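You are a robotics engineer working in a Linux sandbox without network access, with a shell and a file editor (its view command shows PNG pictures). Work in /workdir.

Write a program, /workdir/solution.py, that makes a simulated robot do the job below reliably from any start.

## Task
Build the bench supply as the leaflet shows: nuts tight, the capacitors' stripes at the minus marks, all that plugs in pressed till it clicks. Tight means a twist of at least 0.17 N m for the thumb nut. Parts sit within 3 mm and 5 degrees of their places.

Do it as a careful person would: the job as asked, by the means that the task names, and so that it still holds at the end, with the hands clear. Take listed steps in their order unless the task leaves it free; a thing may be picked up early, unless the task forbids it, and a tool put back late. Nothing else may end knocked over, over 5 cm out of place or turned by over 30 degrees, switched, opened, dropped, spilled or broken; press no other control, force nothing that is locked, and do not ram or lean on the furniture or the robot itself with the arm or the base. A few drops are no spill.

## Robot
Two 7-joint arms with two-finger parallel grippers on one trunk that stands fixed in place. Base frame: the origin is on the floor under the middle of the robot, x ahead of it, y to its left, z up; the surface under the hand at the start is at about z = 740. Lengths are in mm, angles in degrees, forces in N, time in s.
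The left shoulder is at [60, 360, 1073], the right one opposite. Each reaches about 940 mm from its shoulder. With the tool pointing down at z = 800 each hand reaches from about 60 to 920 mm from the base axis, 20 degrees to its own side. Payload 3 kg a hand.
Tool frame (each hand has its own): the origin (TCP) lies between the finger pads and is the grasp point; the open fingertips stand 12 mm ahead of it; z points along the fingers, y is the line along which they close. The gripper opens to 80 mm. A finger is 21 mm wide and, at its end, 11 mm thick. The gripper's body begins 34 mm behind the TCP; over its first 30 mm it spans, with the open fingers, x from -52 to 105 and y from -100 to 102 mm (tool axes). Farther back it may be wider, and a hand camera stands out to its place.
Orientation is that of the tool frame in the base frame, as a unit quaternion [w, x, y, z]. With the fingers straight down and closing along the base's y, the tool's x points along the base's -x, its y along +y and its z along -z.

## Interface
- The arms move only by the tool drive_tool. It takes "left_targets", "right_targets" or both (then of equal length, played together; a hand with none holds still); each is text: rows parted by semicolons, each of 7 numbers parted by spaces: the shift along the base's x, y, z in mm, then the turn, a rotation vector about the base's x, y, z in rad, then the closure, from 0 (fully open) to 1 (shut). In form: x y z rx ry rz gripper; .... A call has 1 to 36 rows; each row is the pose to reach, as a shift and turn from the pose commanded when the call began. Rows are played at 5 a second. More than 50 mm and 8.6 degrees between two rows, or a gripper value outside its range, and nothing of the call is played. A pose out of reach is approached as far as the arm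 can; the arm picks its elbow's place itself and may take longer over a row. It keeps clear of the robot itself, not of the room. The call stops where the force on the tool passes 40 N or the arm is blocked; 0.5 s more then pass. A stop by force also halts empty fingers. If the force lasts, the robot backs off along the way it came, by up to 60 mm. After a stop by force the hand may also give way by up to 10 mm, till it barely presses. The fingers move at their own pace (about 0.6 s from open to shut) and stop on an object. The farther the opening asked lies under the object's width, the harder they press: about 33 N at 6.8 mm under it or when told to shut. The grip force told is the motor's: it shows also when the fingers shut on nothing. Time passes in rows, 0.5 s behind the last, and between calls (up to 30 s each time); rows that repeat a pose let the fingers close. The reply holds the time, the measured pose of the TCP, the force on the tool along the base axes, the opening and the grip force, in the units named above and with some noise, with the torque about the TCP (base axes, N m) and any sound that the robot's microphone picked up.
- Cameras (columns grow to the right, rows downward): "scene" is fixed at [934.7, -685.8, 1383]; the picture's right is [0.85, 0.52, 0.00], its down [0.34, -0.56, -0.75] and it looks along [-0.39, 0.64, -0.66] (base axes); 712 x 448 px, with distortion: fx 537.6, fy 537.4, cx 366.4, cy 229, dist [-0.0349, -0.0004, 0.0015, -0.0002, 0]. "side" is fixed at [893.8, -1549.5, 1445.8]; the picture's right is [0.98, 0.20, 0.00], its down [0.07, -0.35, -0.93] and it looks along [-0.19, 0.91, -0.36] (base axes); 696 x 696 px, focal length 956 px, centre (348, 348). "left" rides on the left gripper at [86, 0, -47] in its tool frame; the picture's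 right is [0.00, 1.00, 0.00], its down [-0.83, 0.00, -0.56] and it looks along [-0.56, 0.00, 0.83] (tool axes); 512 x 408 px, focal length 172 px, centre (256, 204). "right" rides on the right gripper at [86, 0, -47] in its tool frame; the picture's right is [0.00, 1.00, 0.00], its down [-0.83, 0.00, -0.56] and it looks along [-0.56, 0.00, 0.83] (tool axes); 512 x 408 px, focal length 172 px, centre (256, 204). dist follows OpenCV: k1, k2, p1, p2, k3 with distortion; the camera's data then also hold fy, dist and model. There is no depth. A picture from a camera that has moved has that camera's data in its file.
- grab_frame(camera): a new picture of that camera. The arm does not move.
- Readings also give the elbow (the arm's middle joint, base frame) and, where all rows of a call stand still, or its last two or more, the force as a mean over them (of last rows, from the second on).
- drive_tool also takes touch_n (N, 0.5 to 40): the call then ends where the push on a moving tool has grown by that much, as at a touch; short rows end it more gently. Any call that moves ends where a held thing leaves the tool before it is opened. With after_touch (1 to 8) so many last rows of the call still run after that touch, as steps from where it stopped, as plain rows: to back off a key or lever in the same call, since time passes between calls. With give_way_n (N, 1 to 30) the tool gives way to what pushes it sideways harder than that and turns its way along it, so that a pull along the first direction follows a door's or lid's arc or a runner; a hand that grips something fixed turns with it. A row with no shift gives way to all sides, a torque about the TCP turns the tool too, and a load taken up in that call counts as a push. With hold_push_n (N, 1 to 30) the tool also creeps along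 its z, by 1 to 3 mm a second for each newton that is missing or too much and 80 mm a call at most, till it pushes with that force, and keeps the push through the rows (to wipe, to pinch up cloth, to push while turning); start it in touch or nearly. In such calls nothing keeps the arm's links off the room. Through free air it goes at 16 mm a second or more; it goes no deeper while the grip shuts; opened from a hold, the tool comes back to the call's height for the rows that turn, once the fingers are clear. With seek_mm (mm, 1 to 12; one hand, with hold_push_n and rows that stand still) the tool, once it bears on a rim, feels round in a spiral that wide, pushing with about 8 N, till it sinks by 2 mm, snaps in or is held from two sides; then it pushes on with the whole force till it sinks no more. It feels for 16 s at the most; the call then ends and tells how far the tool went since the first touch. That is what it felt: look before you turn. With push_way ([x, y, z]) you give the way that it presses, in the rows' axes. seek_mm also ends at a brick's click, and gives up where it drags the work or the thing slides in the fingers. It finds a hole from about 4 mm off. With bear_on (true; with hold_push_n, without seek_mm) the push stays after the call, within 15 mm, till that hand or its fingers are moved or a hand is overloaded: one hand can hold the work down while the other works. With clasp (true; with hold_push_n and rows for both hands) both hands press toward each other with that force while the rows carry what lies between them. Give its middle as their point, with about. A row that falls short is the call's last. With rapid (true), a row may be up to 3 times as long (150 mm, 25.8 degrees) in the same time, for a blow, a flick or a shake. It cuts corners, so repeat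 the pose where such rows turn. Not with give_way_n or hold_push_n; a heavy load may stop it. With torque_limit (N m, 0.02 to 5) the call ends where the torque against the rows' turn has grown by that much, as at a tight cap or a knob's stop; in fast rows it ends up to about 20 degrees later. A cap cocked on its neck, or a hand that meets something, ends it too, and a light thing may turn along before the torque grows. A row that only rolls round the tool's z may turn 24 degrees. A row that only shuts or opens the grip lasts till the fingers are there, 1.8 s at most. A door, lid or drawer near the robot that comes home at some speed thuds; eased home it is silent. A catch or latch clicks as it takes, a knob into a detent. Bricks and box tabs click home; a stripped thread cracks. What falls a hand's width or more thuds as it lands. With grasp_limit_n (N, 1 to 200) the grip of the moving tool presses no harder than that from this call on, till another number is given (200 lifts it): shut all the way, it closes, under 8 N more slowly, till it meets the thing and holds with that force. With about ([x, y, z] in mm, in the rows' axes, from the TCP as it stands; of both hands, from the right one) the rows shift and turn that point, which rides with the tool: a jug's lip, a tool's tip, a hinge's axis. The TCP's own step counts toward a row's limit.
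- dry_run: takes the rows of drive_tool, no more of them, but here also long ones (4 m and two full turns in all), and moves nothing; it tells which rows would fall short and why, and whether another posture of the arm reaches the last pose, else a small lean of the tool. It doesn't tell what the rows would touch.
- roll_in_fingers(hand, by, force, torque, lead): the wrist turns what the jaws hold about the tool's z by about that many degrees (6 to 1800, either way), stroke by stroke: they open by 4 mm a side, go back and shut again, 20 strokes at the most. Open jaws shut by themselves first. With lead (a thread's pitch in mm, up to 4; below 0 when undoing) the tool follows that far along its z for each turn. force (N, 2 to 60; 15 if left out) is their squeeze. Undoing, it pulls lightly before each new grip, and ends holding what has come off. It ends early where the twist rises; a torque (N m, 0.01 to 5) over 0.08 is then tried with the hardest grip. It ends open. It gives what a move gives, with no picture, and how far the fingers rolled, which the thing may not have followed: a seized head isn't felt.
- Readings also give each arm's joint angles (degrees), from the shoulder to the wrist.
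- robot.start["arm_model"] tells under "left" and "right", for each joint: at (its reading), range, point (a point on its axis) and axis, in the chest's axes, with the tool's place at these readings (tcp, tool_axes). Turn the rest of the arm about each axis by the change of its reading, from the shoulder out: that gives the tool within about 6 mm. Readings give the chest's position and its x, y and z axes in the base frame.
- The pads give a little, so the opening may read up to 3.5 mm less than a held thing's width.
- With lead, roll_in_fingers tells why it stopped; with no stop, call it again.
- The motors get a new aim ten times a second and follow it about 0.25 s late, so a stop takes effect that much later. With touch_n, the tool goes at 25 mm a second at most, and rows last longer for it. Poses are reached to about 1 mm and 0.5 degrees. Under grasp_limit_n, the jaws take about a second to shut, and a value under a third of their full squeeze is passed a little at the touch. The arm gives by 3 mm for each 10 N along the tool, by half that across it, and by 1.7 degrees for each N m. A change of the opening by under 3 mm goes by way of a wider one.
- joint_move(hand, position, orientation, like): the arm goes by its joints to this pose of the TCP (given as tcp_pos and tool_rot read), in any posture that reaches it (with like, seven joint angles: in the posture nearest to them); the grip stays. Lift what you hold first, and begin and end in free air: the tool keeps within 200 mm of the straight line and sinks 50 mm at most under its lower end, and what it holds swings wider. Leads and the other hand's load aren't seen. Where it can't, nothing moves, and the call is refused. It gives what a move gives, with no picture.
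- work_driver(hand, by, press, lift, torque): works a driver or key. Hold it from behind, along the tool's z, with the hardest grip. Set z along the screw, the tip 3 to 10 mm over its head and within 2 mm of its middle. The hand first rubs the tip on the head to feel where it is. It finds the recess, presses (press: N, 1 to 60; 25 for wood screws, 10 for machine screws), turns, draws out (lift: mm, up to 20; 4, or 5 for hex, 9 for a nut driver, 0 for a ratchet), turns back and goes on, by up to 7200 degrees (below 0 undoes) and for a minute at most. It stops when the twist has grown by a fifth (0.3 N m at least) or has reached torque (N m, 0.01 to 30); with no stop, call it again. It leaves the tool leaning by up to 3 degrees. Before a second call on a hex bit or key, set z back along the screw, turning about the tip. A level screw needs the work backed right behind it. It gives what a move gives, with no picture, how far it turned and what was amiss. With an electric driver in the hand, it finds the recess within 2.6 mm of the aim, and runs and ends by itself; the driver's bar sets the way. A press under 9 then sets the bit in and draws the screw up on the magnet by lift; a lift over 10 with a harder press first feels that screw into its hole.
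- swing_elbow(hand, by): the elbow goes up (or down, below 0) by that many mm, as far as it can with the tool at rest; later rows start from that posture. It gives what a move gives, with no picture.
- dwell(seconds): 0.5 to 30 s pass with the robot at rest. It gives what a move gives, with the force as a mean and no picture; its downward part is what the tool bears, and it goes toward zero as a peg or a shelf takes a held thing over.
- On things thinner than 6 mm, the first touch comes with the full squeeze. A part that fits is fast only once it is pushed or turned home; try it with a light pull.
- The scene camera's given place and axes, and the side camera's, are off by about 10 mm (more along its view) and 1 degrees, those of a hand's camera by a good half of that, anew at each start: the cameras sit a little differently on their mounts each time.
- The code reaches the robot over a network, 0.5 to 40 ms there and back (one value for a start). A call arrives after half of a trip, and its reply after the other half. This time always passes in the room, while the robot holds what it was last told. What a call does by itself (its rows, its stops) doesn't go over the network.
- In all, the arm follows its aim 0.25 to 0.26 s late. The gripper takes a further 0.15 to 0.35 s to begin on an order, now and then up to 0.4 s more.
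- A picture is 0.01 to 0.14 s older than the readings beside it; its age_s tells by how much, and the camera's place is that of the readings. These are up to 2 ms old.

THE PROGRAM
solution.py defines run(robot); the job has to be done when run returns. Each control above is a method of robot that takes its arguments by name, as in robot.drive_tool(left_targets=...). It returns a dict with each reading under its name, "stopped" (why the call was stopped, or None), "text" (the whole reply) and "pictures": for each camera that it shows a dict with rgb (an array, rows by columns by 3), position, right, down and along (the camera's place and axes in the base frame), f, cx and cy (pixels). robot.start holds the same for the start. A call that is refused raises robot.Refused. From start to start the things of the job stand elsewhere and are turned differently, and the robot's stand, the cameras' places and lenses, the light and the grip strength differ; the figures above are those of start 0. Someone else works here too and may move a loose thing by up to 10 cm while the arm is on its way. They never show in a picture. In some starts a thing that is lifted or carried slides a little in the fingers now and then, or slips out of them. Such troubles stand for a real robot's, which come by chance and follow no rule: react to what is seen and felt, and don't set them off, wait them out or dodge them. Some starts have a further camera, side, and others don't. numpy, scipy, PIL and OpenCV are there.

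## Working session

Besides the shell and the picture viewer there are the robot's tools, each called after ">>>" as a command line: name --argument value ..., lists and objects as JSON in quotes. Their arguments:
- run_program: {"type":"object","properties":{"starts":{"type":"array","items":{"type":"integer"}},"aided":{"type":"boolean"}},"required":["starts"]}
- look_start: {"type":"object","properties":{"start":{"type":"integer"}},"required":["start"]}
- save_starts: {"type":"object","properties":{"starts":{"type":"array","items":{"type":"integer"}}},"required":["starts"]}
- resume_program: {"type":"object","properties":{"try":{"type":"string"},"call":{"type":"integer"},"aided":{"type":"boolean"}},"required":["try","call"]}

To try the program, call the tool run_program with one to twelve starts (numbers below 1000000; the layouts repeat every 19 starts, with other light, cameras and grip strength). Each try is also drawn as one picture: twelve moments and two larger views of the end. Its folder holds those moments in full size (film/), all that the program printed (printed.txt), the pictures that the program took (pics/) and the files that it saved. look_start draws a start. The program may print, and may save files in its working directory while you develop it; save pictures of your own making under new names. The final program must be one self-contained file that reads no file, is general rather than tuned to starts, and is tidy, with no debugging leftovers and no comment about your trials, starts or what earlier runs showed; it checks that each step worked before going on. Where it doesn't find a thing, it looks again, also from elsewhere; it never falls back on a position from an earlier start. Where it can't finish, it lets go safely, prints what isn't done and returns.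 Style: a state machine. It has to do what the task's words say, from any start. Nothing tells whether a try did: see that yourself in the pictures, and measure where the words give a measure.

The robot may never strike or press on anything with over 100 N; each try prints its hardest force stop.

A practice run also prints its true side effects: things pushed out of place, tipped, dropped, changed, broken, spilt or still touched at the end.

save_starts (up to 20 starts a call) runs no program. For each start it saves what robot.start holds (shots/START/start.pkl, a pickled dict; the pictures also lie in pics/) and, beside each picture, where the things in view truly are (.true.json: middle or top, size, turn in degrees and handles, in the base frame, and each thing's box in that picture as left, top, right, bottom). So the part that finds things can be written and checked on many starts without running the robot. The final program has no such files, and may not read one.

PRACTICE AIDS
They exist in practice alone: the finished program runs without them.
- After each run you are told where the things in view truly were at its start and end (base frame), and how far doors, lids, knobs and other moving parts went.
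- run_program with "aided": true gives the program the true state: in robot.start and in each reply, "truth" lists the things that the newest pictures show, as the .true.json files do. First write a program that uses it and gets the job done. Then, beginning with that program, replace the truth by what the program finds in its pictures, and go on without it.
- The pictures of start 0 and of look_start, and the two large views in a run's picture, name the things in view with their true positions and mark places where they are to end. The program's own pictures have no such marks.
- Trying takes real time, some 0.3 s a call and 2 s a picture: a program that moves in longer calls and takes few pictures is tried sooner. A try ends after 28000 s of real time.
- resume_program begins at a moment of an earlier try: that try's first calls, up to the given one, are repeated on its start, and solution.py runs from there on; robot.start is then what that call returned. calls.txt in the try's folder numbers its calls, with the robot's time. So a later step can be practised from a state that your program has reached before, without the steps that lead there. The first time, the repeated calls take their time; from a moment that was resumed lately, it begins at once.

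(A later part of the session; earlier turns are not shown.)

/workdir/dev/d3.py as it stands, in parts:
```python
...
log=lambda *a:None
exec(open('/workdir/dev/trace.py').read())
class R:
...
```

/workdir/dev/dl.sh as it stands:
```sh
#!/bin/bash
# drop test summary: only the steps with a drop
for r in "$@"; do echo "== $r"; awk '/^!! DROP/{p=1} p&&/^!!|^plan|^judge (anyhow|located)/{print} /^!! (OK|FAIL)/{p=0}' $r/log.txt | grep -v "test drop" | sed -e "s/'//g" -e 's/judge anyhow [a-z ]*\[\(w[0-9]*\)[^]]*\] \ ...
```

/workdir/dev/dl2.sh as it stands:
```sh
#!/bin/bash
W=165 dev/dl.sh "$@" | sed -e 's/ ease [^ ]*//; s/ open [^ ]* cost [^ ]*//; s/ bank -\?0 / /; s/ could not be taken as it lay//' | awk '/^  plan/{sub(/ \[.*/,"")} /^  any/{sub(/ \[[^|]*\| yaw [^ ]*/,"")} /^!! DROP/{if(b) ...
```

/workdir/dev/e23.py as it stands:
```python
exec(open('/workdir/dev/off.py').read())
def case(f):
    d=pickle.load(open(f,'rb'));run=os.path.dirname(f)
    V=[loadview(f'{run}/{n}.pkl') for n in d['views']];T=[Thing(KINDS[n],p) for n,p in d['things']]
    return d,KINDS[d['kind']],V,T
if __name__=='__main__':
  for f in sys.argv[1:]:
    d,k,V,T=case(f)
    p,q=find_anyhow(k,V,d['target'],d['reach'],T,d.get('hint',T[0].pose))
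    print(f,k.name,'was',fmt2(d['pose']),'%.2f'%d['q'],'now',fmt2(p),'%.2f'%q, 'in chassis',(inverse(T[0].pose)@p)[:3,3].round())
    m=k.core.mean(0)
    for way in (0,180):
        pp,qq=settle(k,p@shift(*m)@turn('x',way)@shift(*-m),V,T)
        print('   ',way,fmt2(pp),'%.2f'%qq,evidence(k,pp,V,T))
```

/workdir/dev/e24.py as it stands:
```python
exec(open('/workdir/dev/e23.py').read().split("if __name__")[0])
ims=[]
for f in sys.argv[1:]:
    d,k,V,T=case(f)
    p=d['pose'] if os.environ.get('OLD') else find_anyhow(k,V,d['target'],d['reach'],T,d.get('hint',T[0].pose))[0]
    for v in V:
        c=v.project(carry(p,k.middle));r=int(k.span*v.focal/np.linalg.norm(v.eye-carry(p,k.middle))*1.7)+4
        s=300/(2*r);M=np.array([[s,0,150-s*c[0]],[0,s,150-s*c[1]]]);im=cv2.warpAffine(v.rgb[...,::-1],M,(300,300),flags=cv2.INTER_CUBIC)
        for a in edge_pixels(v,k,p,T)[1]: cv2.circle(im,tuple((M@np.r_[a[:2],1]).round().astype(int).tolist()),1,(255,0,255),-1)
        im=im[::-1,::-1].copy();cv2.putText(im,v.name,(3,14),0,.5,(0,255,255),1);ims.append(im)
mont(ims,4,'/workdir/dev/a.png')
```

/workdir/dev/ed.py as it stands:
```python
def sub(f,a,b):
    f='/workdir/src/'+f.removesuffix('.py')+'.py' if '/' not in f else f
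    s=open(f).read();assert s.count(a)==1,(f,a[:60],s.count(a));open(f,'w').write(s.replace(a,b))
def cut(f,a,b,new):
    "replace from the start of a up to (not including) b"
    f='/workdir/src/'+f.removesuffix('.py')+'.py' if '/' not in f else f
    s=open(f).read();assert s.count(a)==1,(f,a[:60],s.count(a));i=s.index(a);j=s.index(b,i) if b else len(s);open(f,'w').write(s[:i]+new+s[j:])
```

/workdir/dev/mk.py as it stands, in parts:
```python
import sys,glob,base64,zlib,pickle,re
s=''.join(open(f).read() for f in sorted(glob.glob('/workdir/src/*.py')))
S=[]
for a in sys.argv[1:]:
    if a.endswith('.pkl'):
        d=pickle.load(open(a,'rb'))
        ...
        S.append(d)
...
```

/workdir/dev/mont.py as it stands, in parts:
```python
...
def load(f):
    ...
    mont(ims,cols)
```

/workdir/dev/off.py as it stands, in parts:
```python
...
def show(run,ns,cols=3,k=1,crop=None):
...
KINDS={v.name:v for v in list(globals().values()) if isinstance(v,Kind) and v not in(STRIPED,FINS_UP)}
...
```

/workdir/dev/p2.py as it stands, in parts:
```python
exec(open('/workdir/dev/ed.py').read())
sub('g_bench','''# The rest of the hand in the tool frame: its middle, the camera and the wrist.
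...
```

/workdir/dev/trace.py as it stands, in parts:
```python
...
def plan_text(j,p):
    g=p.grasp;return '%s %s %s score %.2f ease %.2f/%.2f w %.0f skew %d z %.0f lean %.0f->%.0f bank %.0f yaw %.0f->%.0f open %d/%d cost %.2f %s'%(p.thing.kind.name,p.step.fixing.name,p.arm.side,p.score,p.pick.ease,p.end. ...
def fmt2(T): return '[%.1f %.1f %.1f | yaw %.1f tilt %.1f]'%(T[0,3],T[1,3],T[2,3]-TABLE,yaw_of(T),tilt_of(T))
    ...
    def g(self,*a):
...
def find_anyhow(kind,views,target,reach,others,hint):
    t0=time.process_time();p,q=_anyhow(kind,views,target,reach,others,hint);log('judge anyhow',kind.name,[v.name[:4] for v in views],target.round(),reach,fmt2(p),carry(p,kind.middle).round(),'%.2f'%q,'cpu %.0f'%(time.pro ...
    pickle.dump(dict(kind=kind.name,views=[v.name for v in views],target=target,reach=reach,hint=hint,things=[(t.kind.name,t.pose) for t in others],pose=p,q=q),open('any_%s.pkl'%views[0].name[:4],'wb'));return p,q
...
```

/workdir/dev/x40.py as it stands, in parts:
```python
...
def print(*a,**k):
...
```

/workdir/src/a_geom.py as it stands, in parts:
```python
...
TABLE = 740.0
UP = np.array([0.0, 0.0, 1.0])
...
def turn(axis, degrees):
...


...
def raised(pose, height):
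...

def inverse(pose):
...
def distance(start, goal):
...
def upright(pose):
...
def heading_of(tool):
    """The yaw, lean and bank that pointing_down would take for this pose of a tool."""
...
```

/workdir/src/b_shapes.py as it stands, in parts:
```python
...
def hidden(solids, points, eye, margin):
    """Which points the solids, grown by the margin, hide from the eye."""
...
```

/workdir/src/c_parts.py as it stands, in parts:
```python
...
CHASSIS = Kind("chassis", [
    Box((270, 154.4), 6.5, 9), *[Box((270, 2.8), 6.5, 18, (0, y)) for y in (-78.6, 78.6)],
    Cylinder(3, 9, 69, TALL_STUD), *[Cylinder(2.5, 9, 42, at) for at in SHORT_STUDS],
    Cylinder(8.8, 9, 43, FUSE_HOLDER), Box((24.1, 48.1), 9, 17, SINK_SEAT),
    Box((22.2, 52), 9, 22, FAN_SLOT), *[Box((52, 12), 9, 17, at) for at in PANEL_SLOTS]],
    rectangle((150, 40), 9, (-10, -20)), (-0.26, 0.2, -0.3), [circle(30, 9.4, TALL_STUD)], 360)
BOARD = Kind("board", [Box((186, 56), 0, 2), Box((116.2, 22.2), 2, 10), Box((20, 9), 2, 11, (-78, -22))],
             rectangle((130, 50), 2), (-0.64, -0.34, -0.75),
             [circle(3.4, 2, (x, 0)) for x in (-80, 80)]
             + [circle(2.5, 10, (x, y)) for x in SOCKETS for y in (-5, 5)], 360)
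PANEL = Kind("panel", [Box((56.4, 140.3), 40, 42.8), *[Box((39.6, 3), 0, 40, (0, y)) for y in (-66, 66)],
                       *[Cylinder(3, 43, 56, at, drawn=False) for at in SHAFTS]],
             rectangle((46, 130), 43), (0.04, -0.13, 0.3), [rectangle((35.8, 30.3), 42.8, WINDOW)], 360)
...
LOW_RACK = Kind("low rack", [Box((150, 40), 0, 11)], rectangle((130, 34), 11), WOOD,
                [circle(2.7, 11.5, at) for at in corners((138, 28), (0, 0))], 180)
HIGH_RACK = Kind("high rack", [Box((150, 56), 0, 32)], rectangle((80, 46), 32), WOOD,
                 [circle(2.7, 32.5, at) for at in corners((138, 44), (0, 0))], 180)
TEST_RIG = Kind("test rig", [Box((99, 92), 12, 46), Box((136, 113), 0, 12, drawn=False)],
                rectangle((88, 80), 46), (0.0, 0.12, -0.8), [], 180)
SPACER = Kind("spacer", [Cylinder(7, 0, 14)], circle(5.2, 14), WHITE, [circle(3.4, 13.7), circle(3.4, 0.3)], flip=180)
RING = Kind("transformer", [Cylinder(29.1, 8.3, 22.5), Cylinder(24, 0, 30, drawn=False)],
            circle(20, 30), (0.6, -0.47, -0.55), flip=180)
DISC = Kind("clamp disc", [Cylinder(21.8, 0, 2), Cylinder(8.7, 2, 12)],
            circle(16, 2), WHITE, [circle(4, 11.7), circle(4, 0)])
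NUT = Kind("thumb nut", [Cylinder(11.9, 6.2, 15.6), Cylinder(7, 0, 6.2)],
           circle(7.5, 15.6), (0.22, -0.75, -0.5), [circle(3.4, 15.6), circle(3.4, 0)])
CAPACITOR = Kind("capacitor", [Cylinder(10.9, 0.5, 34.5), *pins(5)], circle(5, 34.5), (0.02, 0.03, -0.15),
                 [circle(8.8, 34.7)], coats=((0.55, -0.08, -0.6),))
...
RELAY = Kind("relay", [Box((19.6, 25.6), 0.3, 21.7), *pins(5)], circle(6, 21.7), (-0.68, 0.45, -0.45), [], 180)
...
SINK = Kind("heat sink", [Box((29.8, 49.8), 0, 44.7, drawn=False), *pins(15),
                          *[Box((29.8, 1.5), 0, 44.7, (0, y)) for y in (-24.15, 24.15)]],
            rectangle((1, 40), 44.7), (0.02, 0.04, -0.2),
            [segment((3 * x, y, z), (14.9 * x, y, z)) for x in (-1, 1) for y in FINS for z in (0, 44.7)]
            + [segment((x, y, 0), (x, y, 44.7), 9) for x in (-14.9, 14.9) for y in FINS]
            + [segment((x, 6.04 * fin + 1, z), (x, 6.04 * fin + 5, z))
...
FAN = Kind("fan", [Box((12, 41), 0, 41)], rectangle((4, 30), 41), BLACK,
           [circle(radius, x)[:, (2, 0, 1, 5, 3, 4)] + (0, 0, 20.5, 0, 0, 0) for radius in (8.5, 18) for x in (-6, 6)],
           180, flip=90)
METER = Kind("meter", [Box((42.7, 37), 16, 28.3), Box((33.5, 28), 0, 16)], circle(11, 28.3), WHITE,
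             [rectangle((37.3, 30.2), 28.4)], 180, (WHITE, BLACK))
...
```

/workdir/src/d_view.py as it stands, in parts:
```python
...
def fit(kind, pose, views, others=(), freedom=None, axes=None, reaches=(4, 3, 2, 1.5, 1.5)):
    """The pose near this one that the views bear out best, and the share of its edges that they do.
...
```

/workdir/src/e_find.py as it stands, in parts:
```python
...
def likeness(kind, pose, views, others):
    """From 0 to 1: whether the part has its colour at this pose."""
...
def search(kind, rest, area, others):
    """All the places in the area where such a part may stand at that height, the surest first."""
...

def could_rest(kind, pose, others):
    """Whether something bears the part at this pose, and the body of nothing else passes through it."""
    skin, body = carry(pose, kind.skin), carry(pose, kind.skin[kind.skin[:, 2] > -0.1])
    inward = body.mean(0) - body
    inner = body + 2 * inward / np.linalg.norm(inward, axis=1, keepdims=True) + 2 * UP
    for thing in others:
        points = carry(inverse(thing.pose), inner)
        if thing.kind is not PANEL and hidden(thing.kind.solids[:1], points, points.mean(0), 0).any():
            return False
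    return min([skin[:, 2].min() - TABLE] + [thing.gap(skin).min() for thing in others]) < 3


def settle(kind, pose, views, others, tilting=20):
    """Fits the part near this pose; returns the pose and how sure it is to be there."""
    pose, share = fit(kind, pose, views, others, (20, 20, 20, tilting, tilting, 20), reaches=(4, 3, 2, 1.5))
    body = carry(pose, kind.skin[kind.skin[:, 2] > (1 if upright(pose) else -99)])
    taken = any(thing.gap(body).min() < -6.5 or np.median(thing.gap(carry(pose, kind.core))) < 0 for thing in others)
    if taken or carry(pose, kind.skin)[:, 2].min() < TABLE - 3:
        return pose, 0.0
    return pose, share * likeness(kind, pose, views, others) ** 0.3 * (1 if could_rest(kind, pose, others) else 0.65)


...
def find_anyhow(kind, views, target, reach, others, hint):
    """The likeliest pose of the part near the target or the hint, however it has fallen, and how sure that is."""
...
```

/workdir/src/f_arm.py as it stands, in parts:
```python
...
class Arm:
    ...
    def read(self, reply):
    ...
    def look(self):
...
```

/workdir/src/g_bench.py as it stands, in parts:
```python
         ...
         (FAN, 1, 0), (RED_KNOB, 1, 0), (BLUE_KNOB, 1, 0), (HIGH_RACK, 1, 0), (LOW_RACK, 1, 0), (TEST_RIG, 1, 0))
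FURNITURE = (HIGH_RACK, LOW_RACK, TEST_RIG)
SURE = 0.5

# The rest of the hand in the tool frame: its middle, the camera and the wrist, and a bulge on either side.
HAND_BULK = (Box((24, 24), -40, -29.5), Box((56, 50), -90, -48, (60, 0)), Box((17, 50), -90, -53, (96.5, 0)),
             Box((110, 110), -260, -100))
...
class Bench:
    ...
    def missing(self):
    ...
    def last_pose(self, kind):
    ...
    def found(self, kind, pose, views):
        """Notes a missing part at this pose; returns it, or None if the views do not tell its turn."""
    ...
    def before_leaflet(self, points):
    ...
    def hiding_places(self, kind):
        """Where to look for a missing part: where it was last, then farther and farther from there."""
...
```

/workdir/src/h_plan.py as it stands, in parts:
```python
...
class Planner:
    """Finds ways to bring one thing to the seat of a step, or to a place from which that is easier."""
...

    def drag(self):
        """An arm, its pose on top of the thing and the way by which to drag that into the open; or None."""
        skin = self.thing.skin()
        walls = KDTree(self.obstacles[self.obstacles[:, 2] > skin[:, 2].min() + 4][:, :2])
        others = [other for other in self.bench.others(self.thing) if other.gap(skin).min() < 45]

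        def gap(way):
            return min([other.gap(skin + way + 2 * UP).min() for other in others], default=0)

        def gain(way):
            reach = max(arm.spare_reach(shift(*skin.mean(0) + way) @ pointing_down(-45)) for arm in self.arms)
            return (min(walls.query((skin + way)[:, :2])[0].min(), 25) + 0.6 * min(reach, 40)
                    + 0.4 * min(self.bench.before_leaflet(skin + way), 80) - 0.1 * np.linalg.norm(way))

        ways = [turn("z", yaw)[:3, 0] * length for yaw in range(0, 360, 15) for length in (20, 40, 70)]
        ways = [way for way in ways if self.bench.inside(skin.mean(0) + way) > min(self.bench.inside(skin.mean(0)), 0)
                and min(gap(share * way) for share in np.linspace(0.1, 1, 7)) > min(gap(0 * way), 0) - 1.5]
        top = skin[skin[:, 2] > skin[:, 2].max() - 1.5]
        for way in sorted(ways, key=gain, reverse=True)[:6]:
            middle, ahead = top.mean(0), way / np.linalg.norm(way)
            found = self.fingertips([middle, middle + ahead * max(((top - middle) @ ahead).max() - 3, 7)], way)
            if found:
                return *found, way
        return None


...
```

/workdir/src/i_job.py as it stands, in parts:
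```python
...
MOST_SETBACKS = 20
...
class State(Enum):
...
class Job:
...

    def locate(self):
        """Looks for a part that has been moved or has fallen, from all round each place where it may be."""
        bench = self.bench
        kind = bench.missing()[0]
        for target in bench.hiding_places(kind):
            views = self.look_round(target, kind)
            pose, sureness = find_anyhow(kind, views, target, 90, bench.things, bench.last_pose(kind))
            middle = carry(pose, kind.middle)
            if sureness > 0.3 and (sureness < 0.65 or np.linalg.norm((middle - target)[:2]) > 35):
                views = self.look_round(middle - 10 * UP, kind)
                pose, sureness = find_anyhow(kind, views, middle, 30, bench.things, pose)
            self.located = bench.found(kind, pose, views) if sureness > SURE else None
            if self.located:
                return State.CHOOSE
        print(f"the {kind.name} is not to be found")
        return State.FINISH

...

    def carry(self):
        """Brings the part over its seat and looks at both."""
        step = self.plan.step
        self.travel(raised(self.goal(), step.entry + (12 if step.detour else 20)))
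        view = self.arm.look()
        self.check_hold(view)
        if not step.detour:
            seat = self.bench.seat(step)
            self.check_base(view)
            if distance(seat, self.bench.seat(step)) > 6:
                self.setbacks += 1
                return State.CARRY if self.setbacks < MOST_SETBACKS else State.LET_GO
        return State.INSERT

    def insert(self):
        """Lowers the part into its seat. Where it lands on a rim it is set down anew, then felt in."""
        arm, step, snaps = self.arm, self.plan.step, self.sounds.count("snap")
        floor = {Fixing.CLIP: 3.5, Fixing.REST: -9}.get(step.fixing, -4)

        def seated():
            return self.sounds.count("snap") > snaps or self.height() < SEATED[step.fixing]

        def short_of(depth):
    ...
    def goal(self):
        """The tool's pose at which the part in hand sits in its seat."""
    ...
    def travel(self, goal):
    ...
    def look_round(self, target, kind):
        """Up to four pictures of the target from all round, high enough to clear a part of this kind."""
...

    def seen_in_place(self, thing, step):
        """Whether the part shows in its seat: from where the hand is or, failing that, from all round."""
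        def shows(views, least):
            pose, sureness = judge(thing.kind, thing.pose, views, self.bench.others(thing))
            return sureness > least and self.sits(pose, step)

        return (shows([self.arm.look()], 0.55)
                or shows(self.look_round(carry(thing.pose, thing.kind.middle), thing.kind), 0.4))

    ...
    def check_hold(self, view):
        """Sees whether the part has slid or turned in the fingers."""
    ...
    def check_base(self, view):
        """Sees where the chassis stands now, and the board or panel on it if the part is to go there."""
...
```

```bash
cd /workdir; cat > dev/e50.py <<'E'
import glob,re,collections,numpy as np
R=[]
for f in sorted(glob.glob('runs/03[2-9]_*/log.txt')+glob.glob('runs/04*/log.txt')):
    for b in open(f).read().split('\nplan ')[1:]:
        m=re.match(r'([a-z ]+) ([A-Z]+) (\w+) .* lean (\S+)->(\S+) bank',b)
        if not m or m[2] in('REST',) or '>> insert' not in b: continue
        c=re.search(r'fit follow_chassis chassis \[(.*?)\] \[(.*?)\] (\S+)',b);s=re.search(r'fit check_base \w+ \[(.*?)\] \[(.*?)\] (\S+)',b);h=re.search(r'fit check_hold [a-z ]+ \[(.*?)\] \[(.*?)\] (\S+)',b)
        ins=b.split('>> insert')[1].split('>>')[0]
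        R.append(dict(f=f[5:-8],k=m[1],fix=m[2],l0=float(m[4]),l1=float(m[5]),q=float(c[3]) if c else np.nan,d=np.linalg.norm(np.array(c[1].split(),float)) if c else np.nan,yaw=abs(float(c[2].split()[2])) if c else np.nan,bq=float(s[3]) if s else np.nan,bad='did not go in' in ins,seek='seek_mm' in ins,hq=float(h[3])))
for lo,hi in((-61,-47),(-47,-33),(-33,-12),(-12,12),(12,27),(27,38),(38,50)):
  for tum in(0,1):
    r=[x for x in R if lo<x['l1']<=hi and (abs(x['l0']-x['l1'])>8)==tum and x['fix']!='RACK']
    if r: print(lo,hi,'tumbled' if tum else 'upright',len(r),'q %.2f d %.1f yaw %.2f baseq %.2f'%tuple(np.nanmean([x[k] for x in r]) for k in('q','d','yaw','bq')),'seek',sum(x['seek'] for x in r),'bad',sum(x['bad'] for x in r))
for x in R:
    if abs(x['l0']-x['l1'])>8 and (x['l1']>27 or x['l1']<-47): print(x['f'],x['k'][:5],x['fix'],x['l0'],x['l1'],'q %.2f d %.1f yaw %.1f bq %.2f hq %.2f'%tuple(x[k] for k in('q','d','yaw','bq','hq')),'seek'*x['seek'],'BAD'*x['bad'])
E
python3 dev/e50.py 2>/dev/null
```

```text
-61 -47 upright 2 q 0.85 d 0.8 yaw 0.10 baseq 0.81 seek 0 bad 0
-61 -47 tumbled 2 q 0.85 d 1.2 yaw 0.15 baseq 0.82 seek 1 bad 0
-47 -33 upright 4 q 0.90 d 0.4 yaw 0.00 baseq 0.96 seek 0 bad 0
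-47 -33 tumbled 2 q 0.85 d 0.3 yaw 0.05 baseq 0.93 seek 0 bad 0
-33 -12 upright 66 q 0.84 d 0.4 yaw 0.09 baseq 0.88 seek 2 bad 0
-33 -12 tumbled 14 q 0.82 d 0.6 yaw 0.14 baseq 0.86 seek 0 bad 2
-12 12 upright 490 q 0.82 d 0.5 yaw 0.13 baseq 0.84 seek 23 bad 8
-12 12 tumbled 3 q 0.83 d 0.7 yaw 0.17 baseq 0.84 seek 0 bad 0
12 27 upright 17 q 0.83 d 0.6 yaw 0.23 baseq 0.78 seek 1 bad 0
12 27 tumbled 2 q 0.73 d 0.5 yaw 0.10 baseq nan seek 0 bad 0
27 38 tumbled 5 q 0.84 d 0.3 yaw 0.04 baseq nan seek 2 bad 0
38 50 tumbled 23 q 0.79 d 0.8 yaw 0.25 baseq 0.60 seek 12 bad 10
032_start101 relay PLUG 0.0 41.0 q 0.77 d 1.4 yaw 0.3 bq 0.54 hq 0.83  
032_start103 relay PLUG -0.0 41.0 q 0.65 d 0.4 yaw 0.3 bq 0.44 hq 0.95  
033_start104 capac PLUG -46.0 44.0 q 0.77 d 0.6 yaw 0.0 bq 0.80 hq 0.81 seek 
033_start104 capac PLUG -46.0 44.0 q 0.81 d 1.1 yaw 0.0 bq 0.65 hq 0.96 seek 
033_start104 fuse  PLUG -46.0 35.0 q 0.83 d 0.3 yaw 0.0 bq nan hq 0.64 seek 
033_start105 capac PLUG -46.0 45.0 q 0.77 d 1.4 yaw 0.2 bq 0.80 hq 0.75 seek 
033_start105 capac PLUG -46.0 44.0 q 0.83 d 0.7 yaw 0.0 bq 0.76 hq 0.82 seek BAD
033_start105 capac PLUG -46.0 44.0 q 0.80 d 0.8 yaw 0.2 bq 0.36 hq 0.51 seek BAD
033_start105 fuse  PLUG -39.0 42.0 q 0.86 d 0.6 yaw 0.1 bq nan hq 0.79 seek 
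033_start105 heat  PLUG -53.0 37.0 q 0.86 d 0.3 yaw 0.0 bq nan hq 0.94  
033_start106 capac PLUG 31.0 -59.0 q 0.85 d 0.4 yaw 0.0 bq 0.83 hq 0.92  
033_start107 capac PLUG 31.0 -59.0 q 0.85 d 1.9 yaw 0.3 bq 0.82 hq 0.43 seek 
033_start107 fuse  PLUG -39.0 42.0 q 0.90 d 0.1 yaw 0.1 bq nan hq 0.62  
033_start107 heat  PLUG 0.0 28.0 q 0.92 d 0.1 yaw 0.0 bq nan hq 1.00  
034_start205 heat  PLUG -30.0 42.0 q 0.82 d 0.4 yaw 0.0 bq nan hq 0.98  BAD
034_start205 heat  PLUG -30.0 42.0 q 0.91 d 0.5 yaw 0.1 bq nan hq 0.99  BAD
034_start210 fuse  PLUG -30.0 40.0 q 0.86 d 0.3 yaw 0.0 bq nan hq 0.75  
036_start224 capac PLUG -46.0 44.0 q 0.51 d 1.9 yaw 1.9 bq 0.32 hq 0.82 seek BAD
036_start224 capac PLUG -46.0 44.0 q 0.58 d 0.2 yaw 0.1 bq 0.39 hq 0.51  BAD
036_start224 capac PLUG -46.0 44.0 q 0.62 d 1.6 yaw 0.4 bq 0.74 hq 0.75  
036_start224 capac PLUG -46.0 45.0 q 0.83 d 2.1 yaw 1.6 bq 0.58 hq 0.72 seek BAD
036_start224 capac PLUG -46.0 45.0 q 0.85 d 0.4 yaw 0.0 bq 0.54 hq 0.62  BAD
036_start224 capac PLUG -46.0 43.0 q 0.85 d 0.4 yaw 0.1 bq 0.80 hq 0.76 seek 
036_start224 fuse  PLUG -39.0 42.0 q 0.88 d 0.9 yaw 0.0 bq nan hq 0.67 seek 
036_start225 heat  PLUG -0.0 28.0 q 0.75 d 0.4 yaw 0.1 bq nan hq 0.69 seek 
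036_start226 fuse  PLUG -39.0 42.0 q 0.62 d 0.8 yaw 0.1 bq nan hq 0.73 seek 
036_start226 heat  PLUG 0.0 28.0 q 0.83 d 0.6 yaw 0.1 bq nan hq 0.84  
036_start227 capac PLUG -46.0 44.0 q 0.82 d 0.2 yaw 0.1 bq 0.69 hq 0.87  
036_start227 fuse  PLUG -39.0 42.0 q 0.90 d 0.5 yaw 0.1 bq nan hq 0.48 seek BAD
036_start227 fuse  PLUG -39.0 42.0 q 0.90 d 0.5 yaw 0.0 bq nan hq 0.44  BAD
```

```bash
cd /workdir; export OMP_NUM_THREADS=1; python3 - <<'E'
exec(open('dev/ed.py').read())
cut('i_job','    def locate(self):','    def drag(self):','''    def locate(self):
        """Looks for a part that has been moved or has fallen, from all round each place where it may be.

        The more places it is not in, the more a doubtful sighting counts.
        """
        kind, sightings = self.bench.missing()[0], []
        for searched, target in enumerate(self.bench.hiding_places(kind)):
            sightings = sorted([*sightings, self.sighting(kind, target)], key=lambda sighting: sighting[0])
            if sightings[-1][0] > max(SURE - 0.025 * searched, 0.43):
                self.located = self.bench.found(kind, *sightings.pop()[1:])
                if self.located:
                    return State.CHOOSE
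        print(f"the {kind.name} is not to be found")
        return State.FINISH

''')
sub('i_job','''    def seen_in_place(self''','''    def sighting(self, kind, target):
        """How sure it is that the part lies about the target, its pose there, and the views that show it."""
        bench, views = self.bench, self.look_round(target, kind)
        pose, sureness = find_anyhow(kind, views, target, 90, bench.things, bench.last_pose(kind))
        middle = carry(pose, kind.middle)
        if bench.before_leaflet(middle) < 0:
            return 0.0, pose, views
        if sureness > 0.3 and (sureness < 0.65 or np.linalg.norm((middle - target)[:2]) > 35):
            views = self.look_round(middle - 10 * UP, kind)
            pose, sureness = find_anyhow(kind, views, middle, 30, bench.things, pose)
        return sureness, pose, views

    def seen_in_place(self''')
cut('i_job','    def carry(self):','    def insert(self):','''    def carry(self):
        """Brings the part over its seat and looks at both. A hand that will lie flat sees the seat from higher up."""
        arm, step = self.arm, self.plan.step
        flat = heading_of(self.goal())[1] > 38 and not step.detour
        if flat:
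            self.travel(raised(self.goal(), step.entry + 50) @ turn("y", 35))
            self.check_base(arm.look())
        self.travel(raised(self.goal(), step.entry + (12 if step.detour else 20)))
        view, seat = arm.look(), self.bench.seat(step)
        self.check_hold(view)
        if not (flat or step.detour):
            self.check_base(view)
        if distance(seat, self.bench.seat(step)) > 6:
            self.setbacks += 1
            return State.CARRY if self.setbacks < MOST_SETBACKS else State.LET_GO
        return State.INSERT

''')
E
cat > /tmp/t.py <<'E'
exec(open('/workdir/dev/e31.py').read().rsplit("if __name__",1)[0])
for f in ['runs/036_start226/any_w235.pkl','runs/036_start226/any_w231.pkl']:
    d,k,V,T=case(f);S=pickle.load(open('runs/036_start226/st_042.pkl','rb'));n,p=S['leaflet'];print(d['q'],(carry(d['pose'],k.middle)-p)@n)
for i in range(19):
    S=pickle.load(open(f'dev/st/{i}.pkl','rb'));n,p=S['leaflet'];print(i,min((round((carry(P,KINDS[k].middle)-p)@n),k) for k,P,_ in S['things'] if k!='test rig'),end='; ')
E
python3 /tmp/t.py; grep -h "judge anyhow" runs/036_start225/log.txt | grep -E "w06[5-9]|w07|w08|w14[6-9]|w15|w16|w17" | sed 's/judge anyhow //; s/, .w[0-9]*.//g; s/\[[^]]*|[^]]*\]//' | cut -c1-100
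```

```text
0.5161904761904762 12.082503426589387
0.44982748155927627 -4.626052714024251
0 (33, 'blue knob'); 1 (31, 'blue knob'); 2 (29, 'blue knob'); 3 (40, 'blue knob'); 4 (44, 'blue knob'); 5 (31, 'red knob'); 6 (31, 'red knob'); 7 (31, 'red knob'); 8 (35, 'red knob'); 9 (42, "board's stand"); 10 (29, 'blue knob'); 11 (40, "board's stand"); 12 (24, 'blue knob'); 13 (41, 'red knob'); 14 (50, 'red knob'); 15 (43, 'blue knob'); 16 (26, 'red knob'); 17 (45, "board's stand"); 18 (28, 'red knob'); capacitor ['w065'] [ 583. -126.  740.] 90  [ 617. -157.  765.] 0.48 cpu 9
capacitor ['w069'] [ 617. -157.  765.] 30  [ 617. -157.  765.] 0.47 cpu 8
capacitor ['w073'] [595. -75. 740.] 90  [ 617. -153.  768.] 0.25 cpu 9
capacitor ['w077'] [ 512. -161.  740.] 90  [ 617. -157.  765.] 0.39 cpu 8
capacitor ['w081'] [ 617. -157.  765.] 30  [ 617. -156.  765.] 0.44 cpu 8
capacitor ['w085'] [ 681. -158.  740.] 90  [ 612. -152.  769.] 0.43 cpu 9
capacitor ['w089'] [ 612. -152.  769.] 30  [ 617. -157.  765.] 0.49 cpu 8
fuse carrier ['w146'] [433. 109. 747.] 30  [432. 109. 746.] 0.55 cpu 8
fuse carrier ['w151'] [415. 101. 740.] 90  [413.  51. 760.] 0.48 cpu 9
fuse carrier ['w155'] [413.  51. 760.] 30  [413.  51. 760.] 0.48 cpu 8
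fuse carrier ['w159'] [336. 176. 740.] 90  [411.  57. 760.] 0.56 cpu 8
fuse carrier ['w163'] [411.  57. 760.] 30  [413.  51. 760.] 0.49 cpu 9
fuse carrier ['w167'] [506. 179. 740.] 90  [413.  51. 760.] 0.70 cpu 9
fuse carrier ['w171'] [413.  51. 760.] 30  [412.  51. 760.] 0.44 cpu 9
fuse carrier ['w175'] [509.   9. 740.] 90  [412.  51. 760.] 0.56 cpu 9
fuse carrier ['w179'] [412.  51. 760.] 30  [413.  51. 760.] 0.46 cpu 8
```

```bash
cd /workdir; export OMP_NUM_THREADS=1; python3 - <<'E'
exec(open('dev/ed.py').read())
sub('i_job','if bench.before_leaflet(middle) < 0:','if bench.before_leaflet(carry(pose, kind.skin)) < -5:')
E
cat > /tmp/t.py <<'E'
exec(open('/workdir/dev/e31.py').read().rsplit("if __name__",1)[0])
import multiprocessing
d,k,V,T=case('runs/036_start226/any_w235.pkl');S=pickle.load(open('runs/036_start226/st_042.pkl','rb'));n,p=S['leaflet'];print(((carry(d['pose'],k.skin)-p)@n).min())
def one(f):
    d,k,V,T=case('runs/036_start%s.pkl'%f);p,q=find_anyhow(k,V,d['target'],d['reach'],T,d['hint']);return f,k.name,'%.2f->%.2f'%(d['q'],q),fmt2(d['pose']),fmt2(p)
for r in multiprocessing.Pool(2).imap(one,['225/any_w069','225/any_w089','225/any_w155','225/any_w171','227/any_w208','224/any_w189','226/any_w135','227/any_w196','227/any_w187','224/any_w112']): print(*r)
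E
python3 /tmp/t.py
```

```text
-40.10055439865578
225/any_w069 capacitor 0.47->0.48 [623.6 -164.7 15.8 | yaw -57.4 tilt 49.5] [623.6 -164.6 15.8 | yaw 134.2 tilt 49.3]
225/any_w089 capacitor 0.49->0.49 [623.6 -164.5 16.1 | yaw -25.1 tilt 49.2] [623.6 -164.6 16.1 | yaw 116.0 tilt 49.3]
225/any_w155 fuse carrier 0.48->0.86 [412.5 50.9 13.3 | yaw 18.4 tilt 180.0] [412.5 50.6 12.8 | yaw -90.0 tilt 180.0]
225/any_w171 fuse carrier 0.44->0.83 [412.5 51.5 13.3 | yaw -146.3 tilt 180.0] [412.7 50.7 13.0 | yaw 45.0 tilt 180.0]
227/any_w208 heat sink 0.49->0.41 [777.4 -157.8 24.3 | yaw 137.0 tilt 90.0] [778.6 -159.3 24.4 | yaw 137.7 tilt 90.0]
224/any_w189 fuse carrier 0.47->0.83 [441.9 114.6 7.8 | yaw -144.4 tilt 81.2] [441.6 114.4 8.5 | yaw -158.9 tilt 90.0]
226/any_w135 fuse carrier 0.46->0.73 [471.4 125.0 6.6 | yaw 56.5 tilt 81.2] [471.8 124.1 7.3 | yaw -173.4 tilt 90.0]
227/any_w196 fuse carrier 0.57->0.88 [442.0 125.2 6.8 | yaw -35.8 tilt 81.2] [442.3 125.1 7.7 | yaw 23.3 tilt 90.0]
227/any_w187 fuse carrier 0.52->0.80 [347.2 23.0 12.6 | yaw 153.4 tilt 180.0] [347.1 22.6 12.2 | yaw 0.0 tilt 180.0]
224/any_w112 capacitor 0.50->0.52 [433.9 28.9 10.3 | yaw 54.1 tilt 90.0] [433.9 28.9 10.4 | yaw -125.7 tilt 90.0]
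```

```bash
cd /workdir; export OMP_NUM_THREADS=1; OLD=1 python3 dev/e24.py runs/036_start225/any_w069.pkl runs/036_start224/any_w112.pkl runs/036_start227/any_w208.pkl; cat > /tmp/t.py <<'E'
exec(open('/workdir/dev/e31.py').read().rsplit("if __name__",1)[0])
for f in ['225/any_w069','224/any_w112','227/any_w208']:
    d,k,V,T=case('runs/036_start%s.pkl'%f);p,s=fit(k,d['pose'],V,T,(20,)*6,reaches=(4,3,2,1.5));print(f,'share %.2f like %.2f'%(s,likeness(k,p,V,T)),could_rest(k,p,T),['%.2f'%fit(k,p,[v],T,(.1,)*6,reaches=(1.5,))[1] for v in V])
E
python3 /tmp/t.py
```

```text
225/any_w069 share 0.79 like 0.84 False ['0.76', '0.84', '0.77', '0.78']
224/any_w112 share 0.61 like 0.64 True ['0.55', '0.54', '0.58', '0.69']
227/any_w208 share 0.76 like 1.00 False ['0.73', '0.78', '0.79', '0.73']
```

View /workdir/dev/a.png

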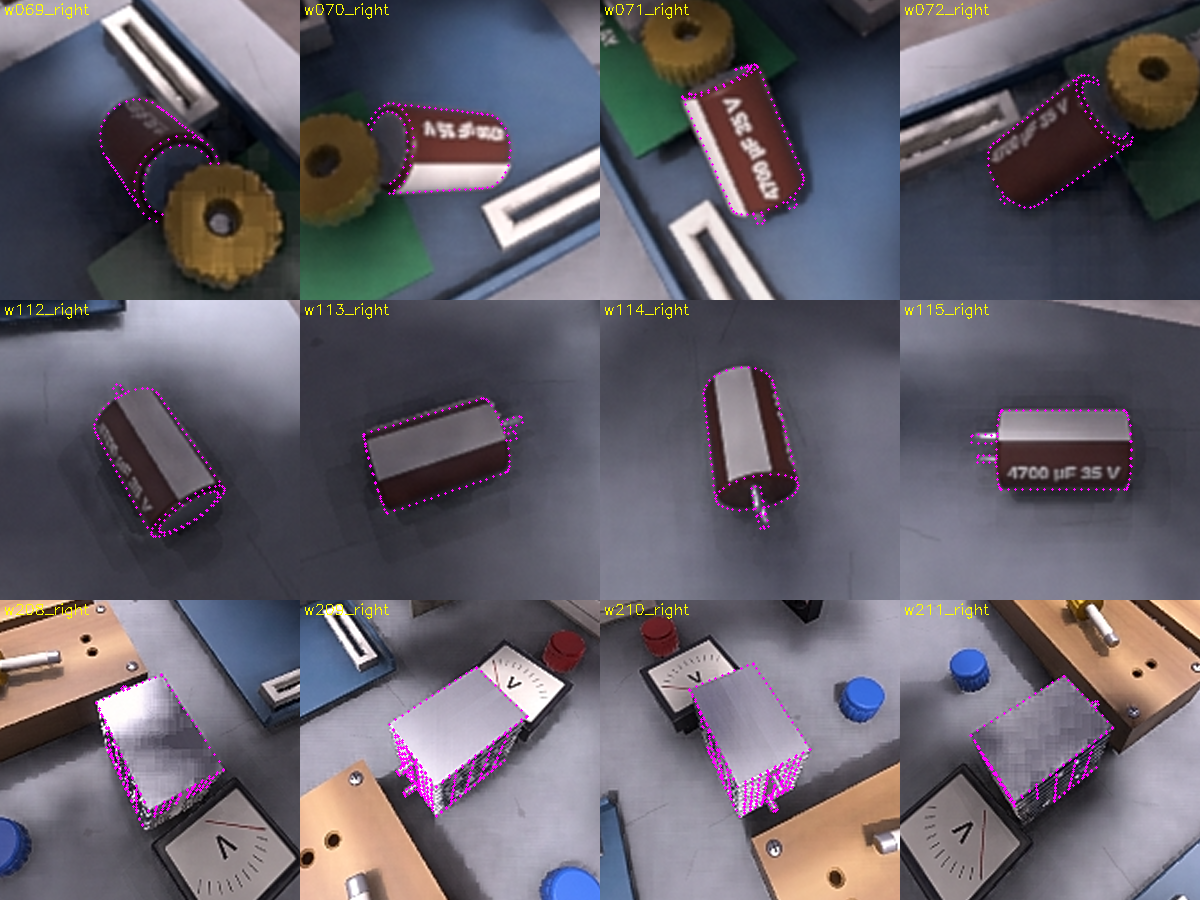

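```bash
cd /workdir; export OMP_NUM_THREADS=1; python3 - <<'E'
exec(open('dev/ed.py').read())
cut('e_find','def could_rest(','def settle(','''def could_rest(kind, pose, others):
    """Whether something bears the part at this pose, and nothing that it could not push aside passes through it."""
    skin, body = carry(pose, kind.skin), carry(pose, kind.skin[kind.skin[:, 2] > -0.1])
    inward = body.mean(0) - body
    inner = body + 2 * inward / np.linalg.norm(inward, axis=1, keepdims=True) + 2 * UP
    for thing in others:
        points = carry(inverse(thing.pose), inner)
        if thing.kind.radius > 76 and hidden(thing.kind.solids[:1], points, points.mean(0), 0).any():
            return False
    return min([skin[:, 2].min() - TABLE] + [thing.gap(skin).min() for thing in others]) < 3


''')
E
python3 - <<'E'
exec(open('/workdir/dev/off.py').read())
print({k.name:round(k.radius,1) for k in KINDS.values()})
E
(time python3 dev/ev.py) > /tmp/ev.txt 2>&1 &
sleep 1
```

```text
{'chassis': 156.9, 'board': 97.1, 'panel': 75.6, "board's stand": 97.1, 'low rack': 77.6, 'high rack': 80.1, 'test rig': 88.4, 'spacer': 7.0, 'transformer': 29.1, 'clamp disc': 21.8, 'thumb nut': 11.9, 'capacitor': 10.9, 'rectifier': 14.5, 'relay': 16.1, 'fuse carrier': 8.2, 'heat sink': 29.0, 'fan': 21.4, 'meter': 28.3, 'red knob': 10.2, 'blue knob': 10.2}
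```

```bash
cd /workdir; python3 - <<'E'
exec(open('dev/ed.py').read())
sub('g_bench','FURNITURE = (HIGH_RACK, LOW_RACK, TEST_RIG)\n','')
s=open('src/c_parts.py').read().rstrip('\n')+'\nFURNITURE = (HIGH_RACK, LOW_RACK, TEST_RIG)\n\n\n';open('src/c_parts.py','w').write(s)
sub('e_find','if thing.kind.radius > 76 and hidden(','if thing.kind in (CHASSIS, BOARD, *FURNITURE) and hidden(')
E
cat > dev/x41.py <<'E'
PLACES=4
import builtins
def print(*a,**k):
    if 'file' in k: builtins.print(*a,**k)
DROP_P={RING:.0,BOARD:.0,PANEL:.8,SPACER:.0,DISC:.3,NUT:.15,RELAY:.3,CAPACITOR:.6,SINK:.5,FAN:.4,METER:.4}
E
cat > dev/x42.py <<'E'
# practice only: takes the pinch for every other dropped part, to try it out
_direct,_round=Planner.direct,Planner.roundabout
def _forced(P):
    j=_job[0]
    return _st.get('did') and _st['n']==len(j.todo) and j.setbacks==1 and j.located is P.thing and len(j.todo)%2==int(j.robot.start['left_tcp_pos'][0])%2 and not upright(P.thing.pose)
Planner.direct=lambda P:iter(()) if _forced(P) else _direct(P)
Planner.roundabout=lambda P:[] if _forced(P) else _round(P)
E
python3 - <<'E'
exec(open('/workdir/dev/ed.py').read())
sub('/workdir/dev/trace.py',"%(p.thing.kind.name,p.step.fixing.name,p.arm.side,","%(p.thing.kind.name,'PINCH' if g.slack>4 else p.step.fixing.name,p.arm.side,")
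E
sleep 500; cat /tmp/ev.txt
```

```text
032_start101/any_w092 thumb nut WRONG err 127.5 dtilt 90 q 0.97 tilt 90
032_start101/any_w097 thumb nut WRONG err 130.4 dtilt 0 q 0.98 tilt 0
032_start101/any_w103 thumb nut WRONG err 131.6 dtilt 2 q 0.83 tilt 0
032_start102/any_w060 clamp disc WRONG? err 137.3 dtilt 112 q 0.44 tilt 159
032_start102/any_w069 thumb nut right? err 0.5 dtilt 0 q 0.41 tilt 0
032_start102/any_w073 thumb nut right? err 0.4 dtilt 4 q 0.44 tilt 0
033_start104/any_w157 heat sink WRONG err 6.3 dtilt 127 q 0.74 tilt 26
033_start105/any_w043 thumb nut WRONG err 106.4 dtilt 0 q 0.76 tilt 0
033_start105/any_w173 heat sink absent err 23.3 dtilt 0 q 0.57 tilt 90
033_start105/any_w185 heat sink WRONG err 7.4 dtilt 0 q 0.80 tilt 90
```

```bash
sleep 420; cat /tmp/ev.txt | tail -n +11
```

```text
033_start106/any_w161 heat sink WRONG? err 6.1 dtilt 9 q 0.49 tilt 90
board {'right': 2}
clamp disc {'right': 26, 'absent?': 2, 'WRONG?': 1}
thumb nut {'right': 21, 'WRONG': 4, 'right?': 2}
spacer {'right': 5}
capacitor {'right': 27, 'absent?': 4}
relay {'right': 16}
transformer {'right': 3}
rectifier {'right': 10}
fuse carrier {'right': 15}
heat sink {'WRONG': 2, 'right': 13, 'absent': 1, 'WRONG?': 1}
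fan {'absent?': 1, 'right': 18}
cpu 8.09087213291519

real	11m50.108s
user	19m20.824s
sys	3m40.395s
```

```bash
cd /workdir; export OMP_NUM_THREADS=1; grep -n -B6 "has turned" runs/036_start226/log.txt | grep -E "look|fit check|turned" | cut -c1-120; python3 - <<'E'
exec(open('/workdir/dev/off.py').read())
show('036_start226',[84,94],2,3,(156,170,356,370))
E
cat dev/all19.sh; timeout 500 bash dev/all19.sh 2>&1 | cut -c1-60 | tail -22
```

```text
662-   look w084_right
663-fit check_slid rectifier [ 0.  -0.   0.2] [0. 0. 0.] 0.06
664-fit check_slid rectifier [-0.   0.  -0.8] [0. 0. 0.] 0.06
665-fit check_slid rectifier [0.  0.  0.6] [0. 0. 0.] 0.18
666-fit check_hold rectifier [-1.7  0.   0.3] [-0.  -4.2 -0.1] 0.32
667:!! TROUBLE carry Trouble('the rectifier has turned in the fingers')
726-   look w094_right
727-fit check_slid rectifier [-0.1 -0.1  0.4] [0. 0. 0.] 0.14
728-fit check_slid rectifier [ 0.1 -0.   0.2] [0. 0. 0.] 0.13
729-fit check_slid rectifier [ 0.1 -0.   0.7] [0. 0. 0.] 0.24
730-fit check_hold rectifier [ 0.5 -0.1  0.3] [-0.   0.5  0.1] 0.20
731:!! TROUBLE carry Trouble('the rectifier has turned in the fingers')
export OMP_NUM_THREADS=1; cd /workdir; (python3 dev/d3.py dev/st/{0..9}.pkl > /tmp/a1 2>&1 &  python3 dev/d3.py dev/st/{10..18}.pkl > /tmp/a2 2>&1; wait); cat /tmp/a1 /tmp/a2 | python3 -c "
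import sys,re
for l in sys.stdin:
    h,_,r=l.partition('s ');print(h,[(i,x.strip()) for i,x in enumerate(r.split(';')) if not re.search(r' [lr]0\.[6789]|tran l0.0|capa r0.5',x) or '-' in x.split()[0]])"
0 14 [(18, 'blue r0.18/-31')]
1 21 [(14, 'REST-fan r0.03/-38w12'), (17, 'mete r0.58/24'), 
2 15 [(14, 'REST-fan r0.17/17w12'), (19, 'blue r0.00/-31')]
3 12 [(18, 'blue r-0.12/-43')]
4 8 []
5 9 [(14, 'REST-fan r0.42/-38w41')]
6 8 []
7 9 [(14, 'REST-fan r-0.16/-43w12')]
8 8 [(14, 'REST-fan r-0.49/-48w12')]
9 10 [(14, 'REST-fan r0.53/-24w41')]
10 9 []
11 10 [(14, 'REST-fan r0.08/-48w12'), (19, 'blue r0.51/-24')
12 14 [(14, 'REST-fan r0.18/-43w12'), (19, 'blue r-0.37/-48'
13 14 [(14, 'REST-fan r-0.16/-43w12')]
14 9 []
15 13 [(14, 'REST-fan r0.52/24w12'), (19, 'blue r-0.14/-48')
16 14 [(14, 'REST-fan r0.46/-31w41'), (19, 'blue r0.55')]
17 13 [(14, 'REST-fan r-0.38/-48w12'), (19, 'blue r0.37/-31'
18 8 [(14, 'REST-fan r-0.23/-48w12')]
```

View /workdir/dev/a.png

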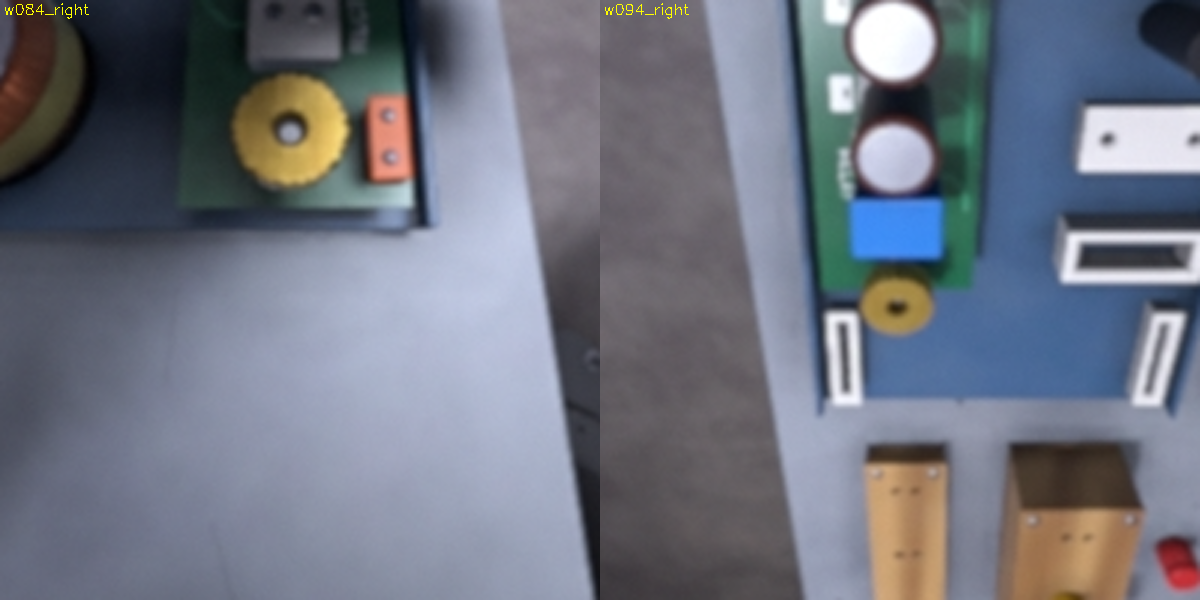

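```bash
cd /workdir; export OMP_NUM_THREADS=1; python3 - <<'E'
exec(open('/workdir/dev/off.py').read())
show('036_start226',[84,94],2,4,(196,70,316,190))
E
bash dev/dl2.sh runs/036_start226 | awk '/^!! DROP rect/{p=1} p{print} /^!! (OK|FAIL) rect/{p=0}' | cut -c1-140
```

```text
!! DROP rectifier row 5 at [ 596. -149.  812.]
  any w059 90 tilt 90.0] [ 614. -169.  758.] 0.62
  any w063 30 tilt 90.0] [ 613. -170.  758.] 0.56
  plan REST right score -0.03 w 21 z 9 lean -15->25 yaw 129->150
  any w068 90 tilt 41.3] [406.  91. 747.] 0.48
  any w072 30 tilt 41.3] [406.  91. 747.] 0.50
  any w076 90 tilt 41.3] [407.  91. 748.] 0.48
  any w080 30 tilt 41.3] [406.  91. 747.] 0.51
  plan PLUG right score 0.85 w 21 z 19 lean 25->-16 yaw -31->-46
!! T carry(the rectifier has turned in the fingers)
  plan REST right score 0.94 w 21 z 19 lean -16->-16 yaw -46->-60
  any w086 90 tilt 41.3] [481. 115. 748.] 0.47
  any w090 30 tilt 41.3] [481. 114. 748.] 0.52
  plan PLUG right score 0.76 w 21 z 19 lean -15->-56 yaw 120->134
!! T carry(the rectifier has turned in the fingers)
  plan REST right score 0.26 w 21 z 19 lean -57->-15 yaw 134->120
  any w096 90 tilt 41.3] [402.  95. 749.] 0.54
  any w100 30 tilt 41.3] [402.  95. 749.] 0.52
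  plan PLUG right score 0.91 w 21 z 19 lean 15->-26 yaw 121->134
!! OK rectifier 355 s setbacks 6
```

View /workdir/dev/a.png

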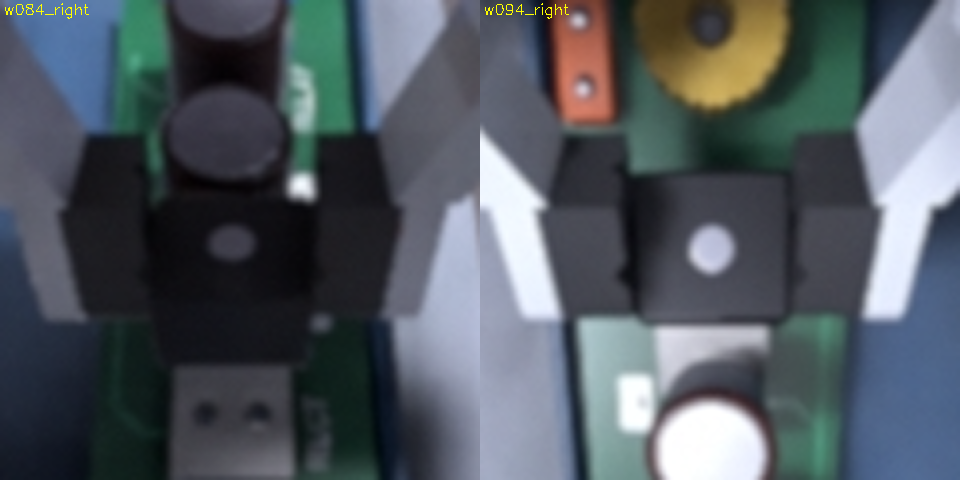

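```bash
cd /workdir; cat > /tmp/t.py <<'E'
import glob,re,collections,numpy as np
R=collections.defaultdict(list)
for f in sorted(glob.glob('runs/02[68]_*/log.txt')+glob.glob('runs/03[1-9]_*/log.txt')):
    for b in open(f).read().split('\nplan ')[1:]:
        m=re.match(r'([a-z ]+) ([A-Z]+) (\w+) .* lean (\S+)->(\S+) bank',b)
        if not m or m[2] in('REST','RACK'): continue
        c=b.split('>> insert')[0].split('>> carry')
        if len(c)<2: continue
        q=[float(x) for x in re.findall(r'fit check_(?:slid|hold) .* (\S+)\n',c[1])]
        if q: R[m[1]].append((max(q),f[5:-8].replace('start',''),abs(float(m[4])-float(m[5]))>8,'did not go in' in b))
for k,v in R.items():
    v.sort();print(k,len(v),' '.join('%.2f%s%s'%(x[0],'t'*x[2],'!'*x[3]) for x in v[:9]))
E
python3 /tmp/t.py
```

```text
spacer 130 0.47 0.50 0.53 0.53 0.53 0.55 0.55 0.56 0.59
transformer 64 0.70 0.71 0.77 0.79 0.81 0.84 0.87 0.87 0.87
board 64 0.74 0.74 0.75 0.77 0.77 0.80 0.81 0.82 0.82
clamp disc 59 0.65 0.71 0.72 0.72 0.73 0.74 0.76 0.77 0.80
thumb nut 186 0.43t 0.50 0.51 0.52 0.53 0.53t 0.53 0.54 0.54
capacitor 124 0.45t 0.51t! 0.53t! 0.60 0.61 0.62t! 0.63 0.63 0.65
relay 62 0.70 0.75 0.76 0.77 0.79 0.80 0.80! 0.83t 0.83t
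rectifier 62 0.24t! 0.24t 0.32t 0.37t! 0.43 0.43 0.48 0.50 0.57
fuse carrier 59 0.46t! 0.48t! 0.55 0.62t 0.65 0.67t 0.70t 0.73 0.73t
heat sink 61 0.69 0.71t 0.74 0.78! 0.80! 0.81 0.82 0.82 0.83
fan 57 0.28! 0.37 0.46 0.50 0.50 0.61 0.68 0.68 0.69
panel 57 0.30! 0.40 0.56 0.59 0.60 0.60 0.61 0.63 0.65
meter 55 0.50 0.52 0.54 0.56 0.58 0.58 0.60 0.61 0.61
red knob 55 0.55 0.57 0.59 0.70 0.70 0.72 0.74 0.77 0.78
blue knob 54 0.51t 0.69 0.70 0.71 0.72 0.73 0.73 0.76 0.77
```

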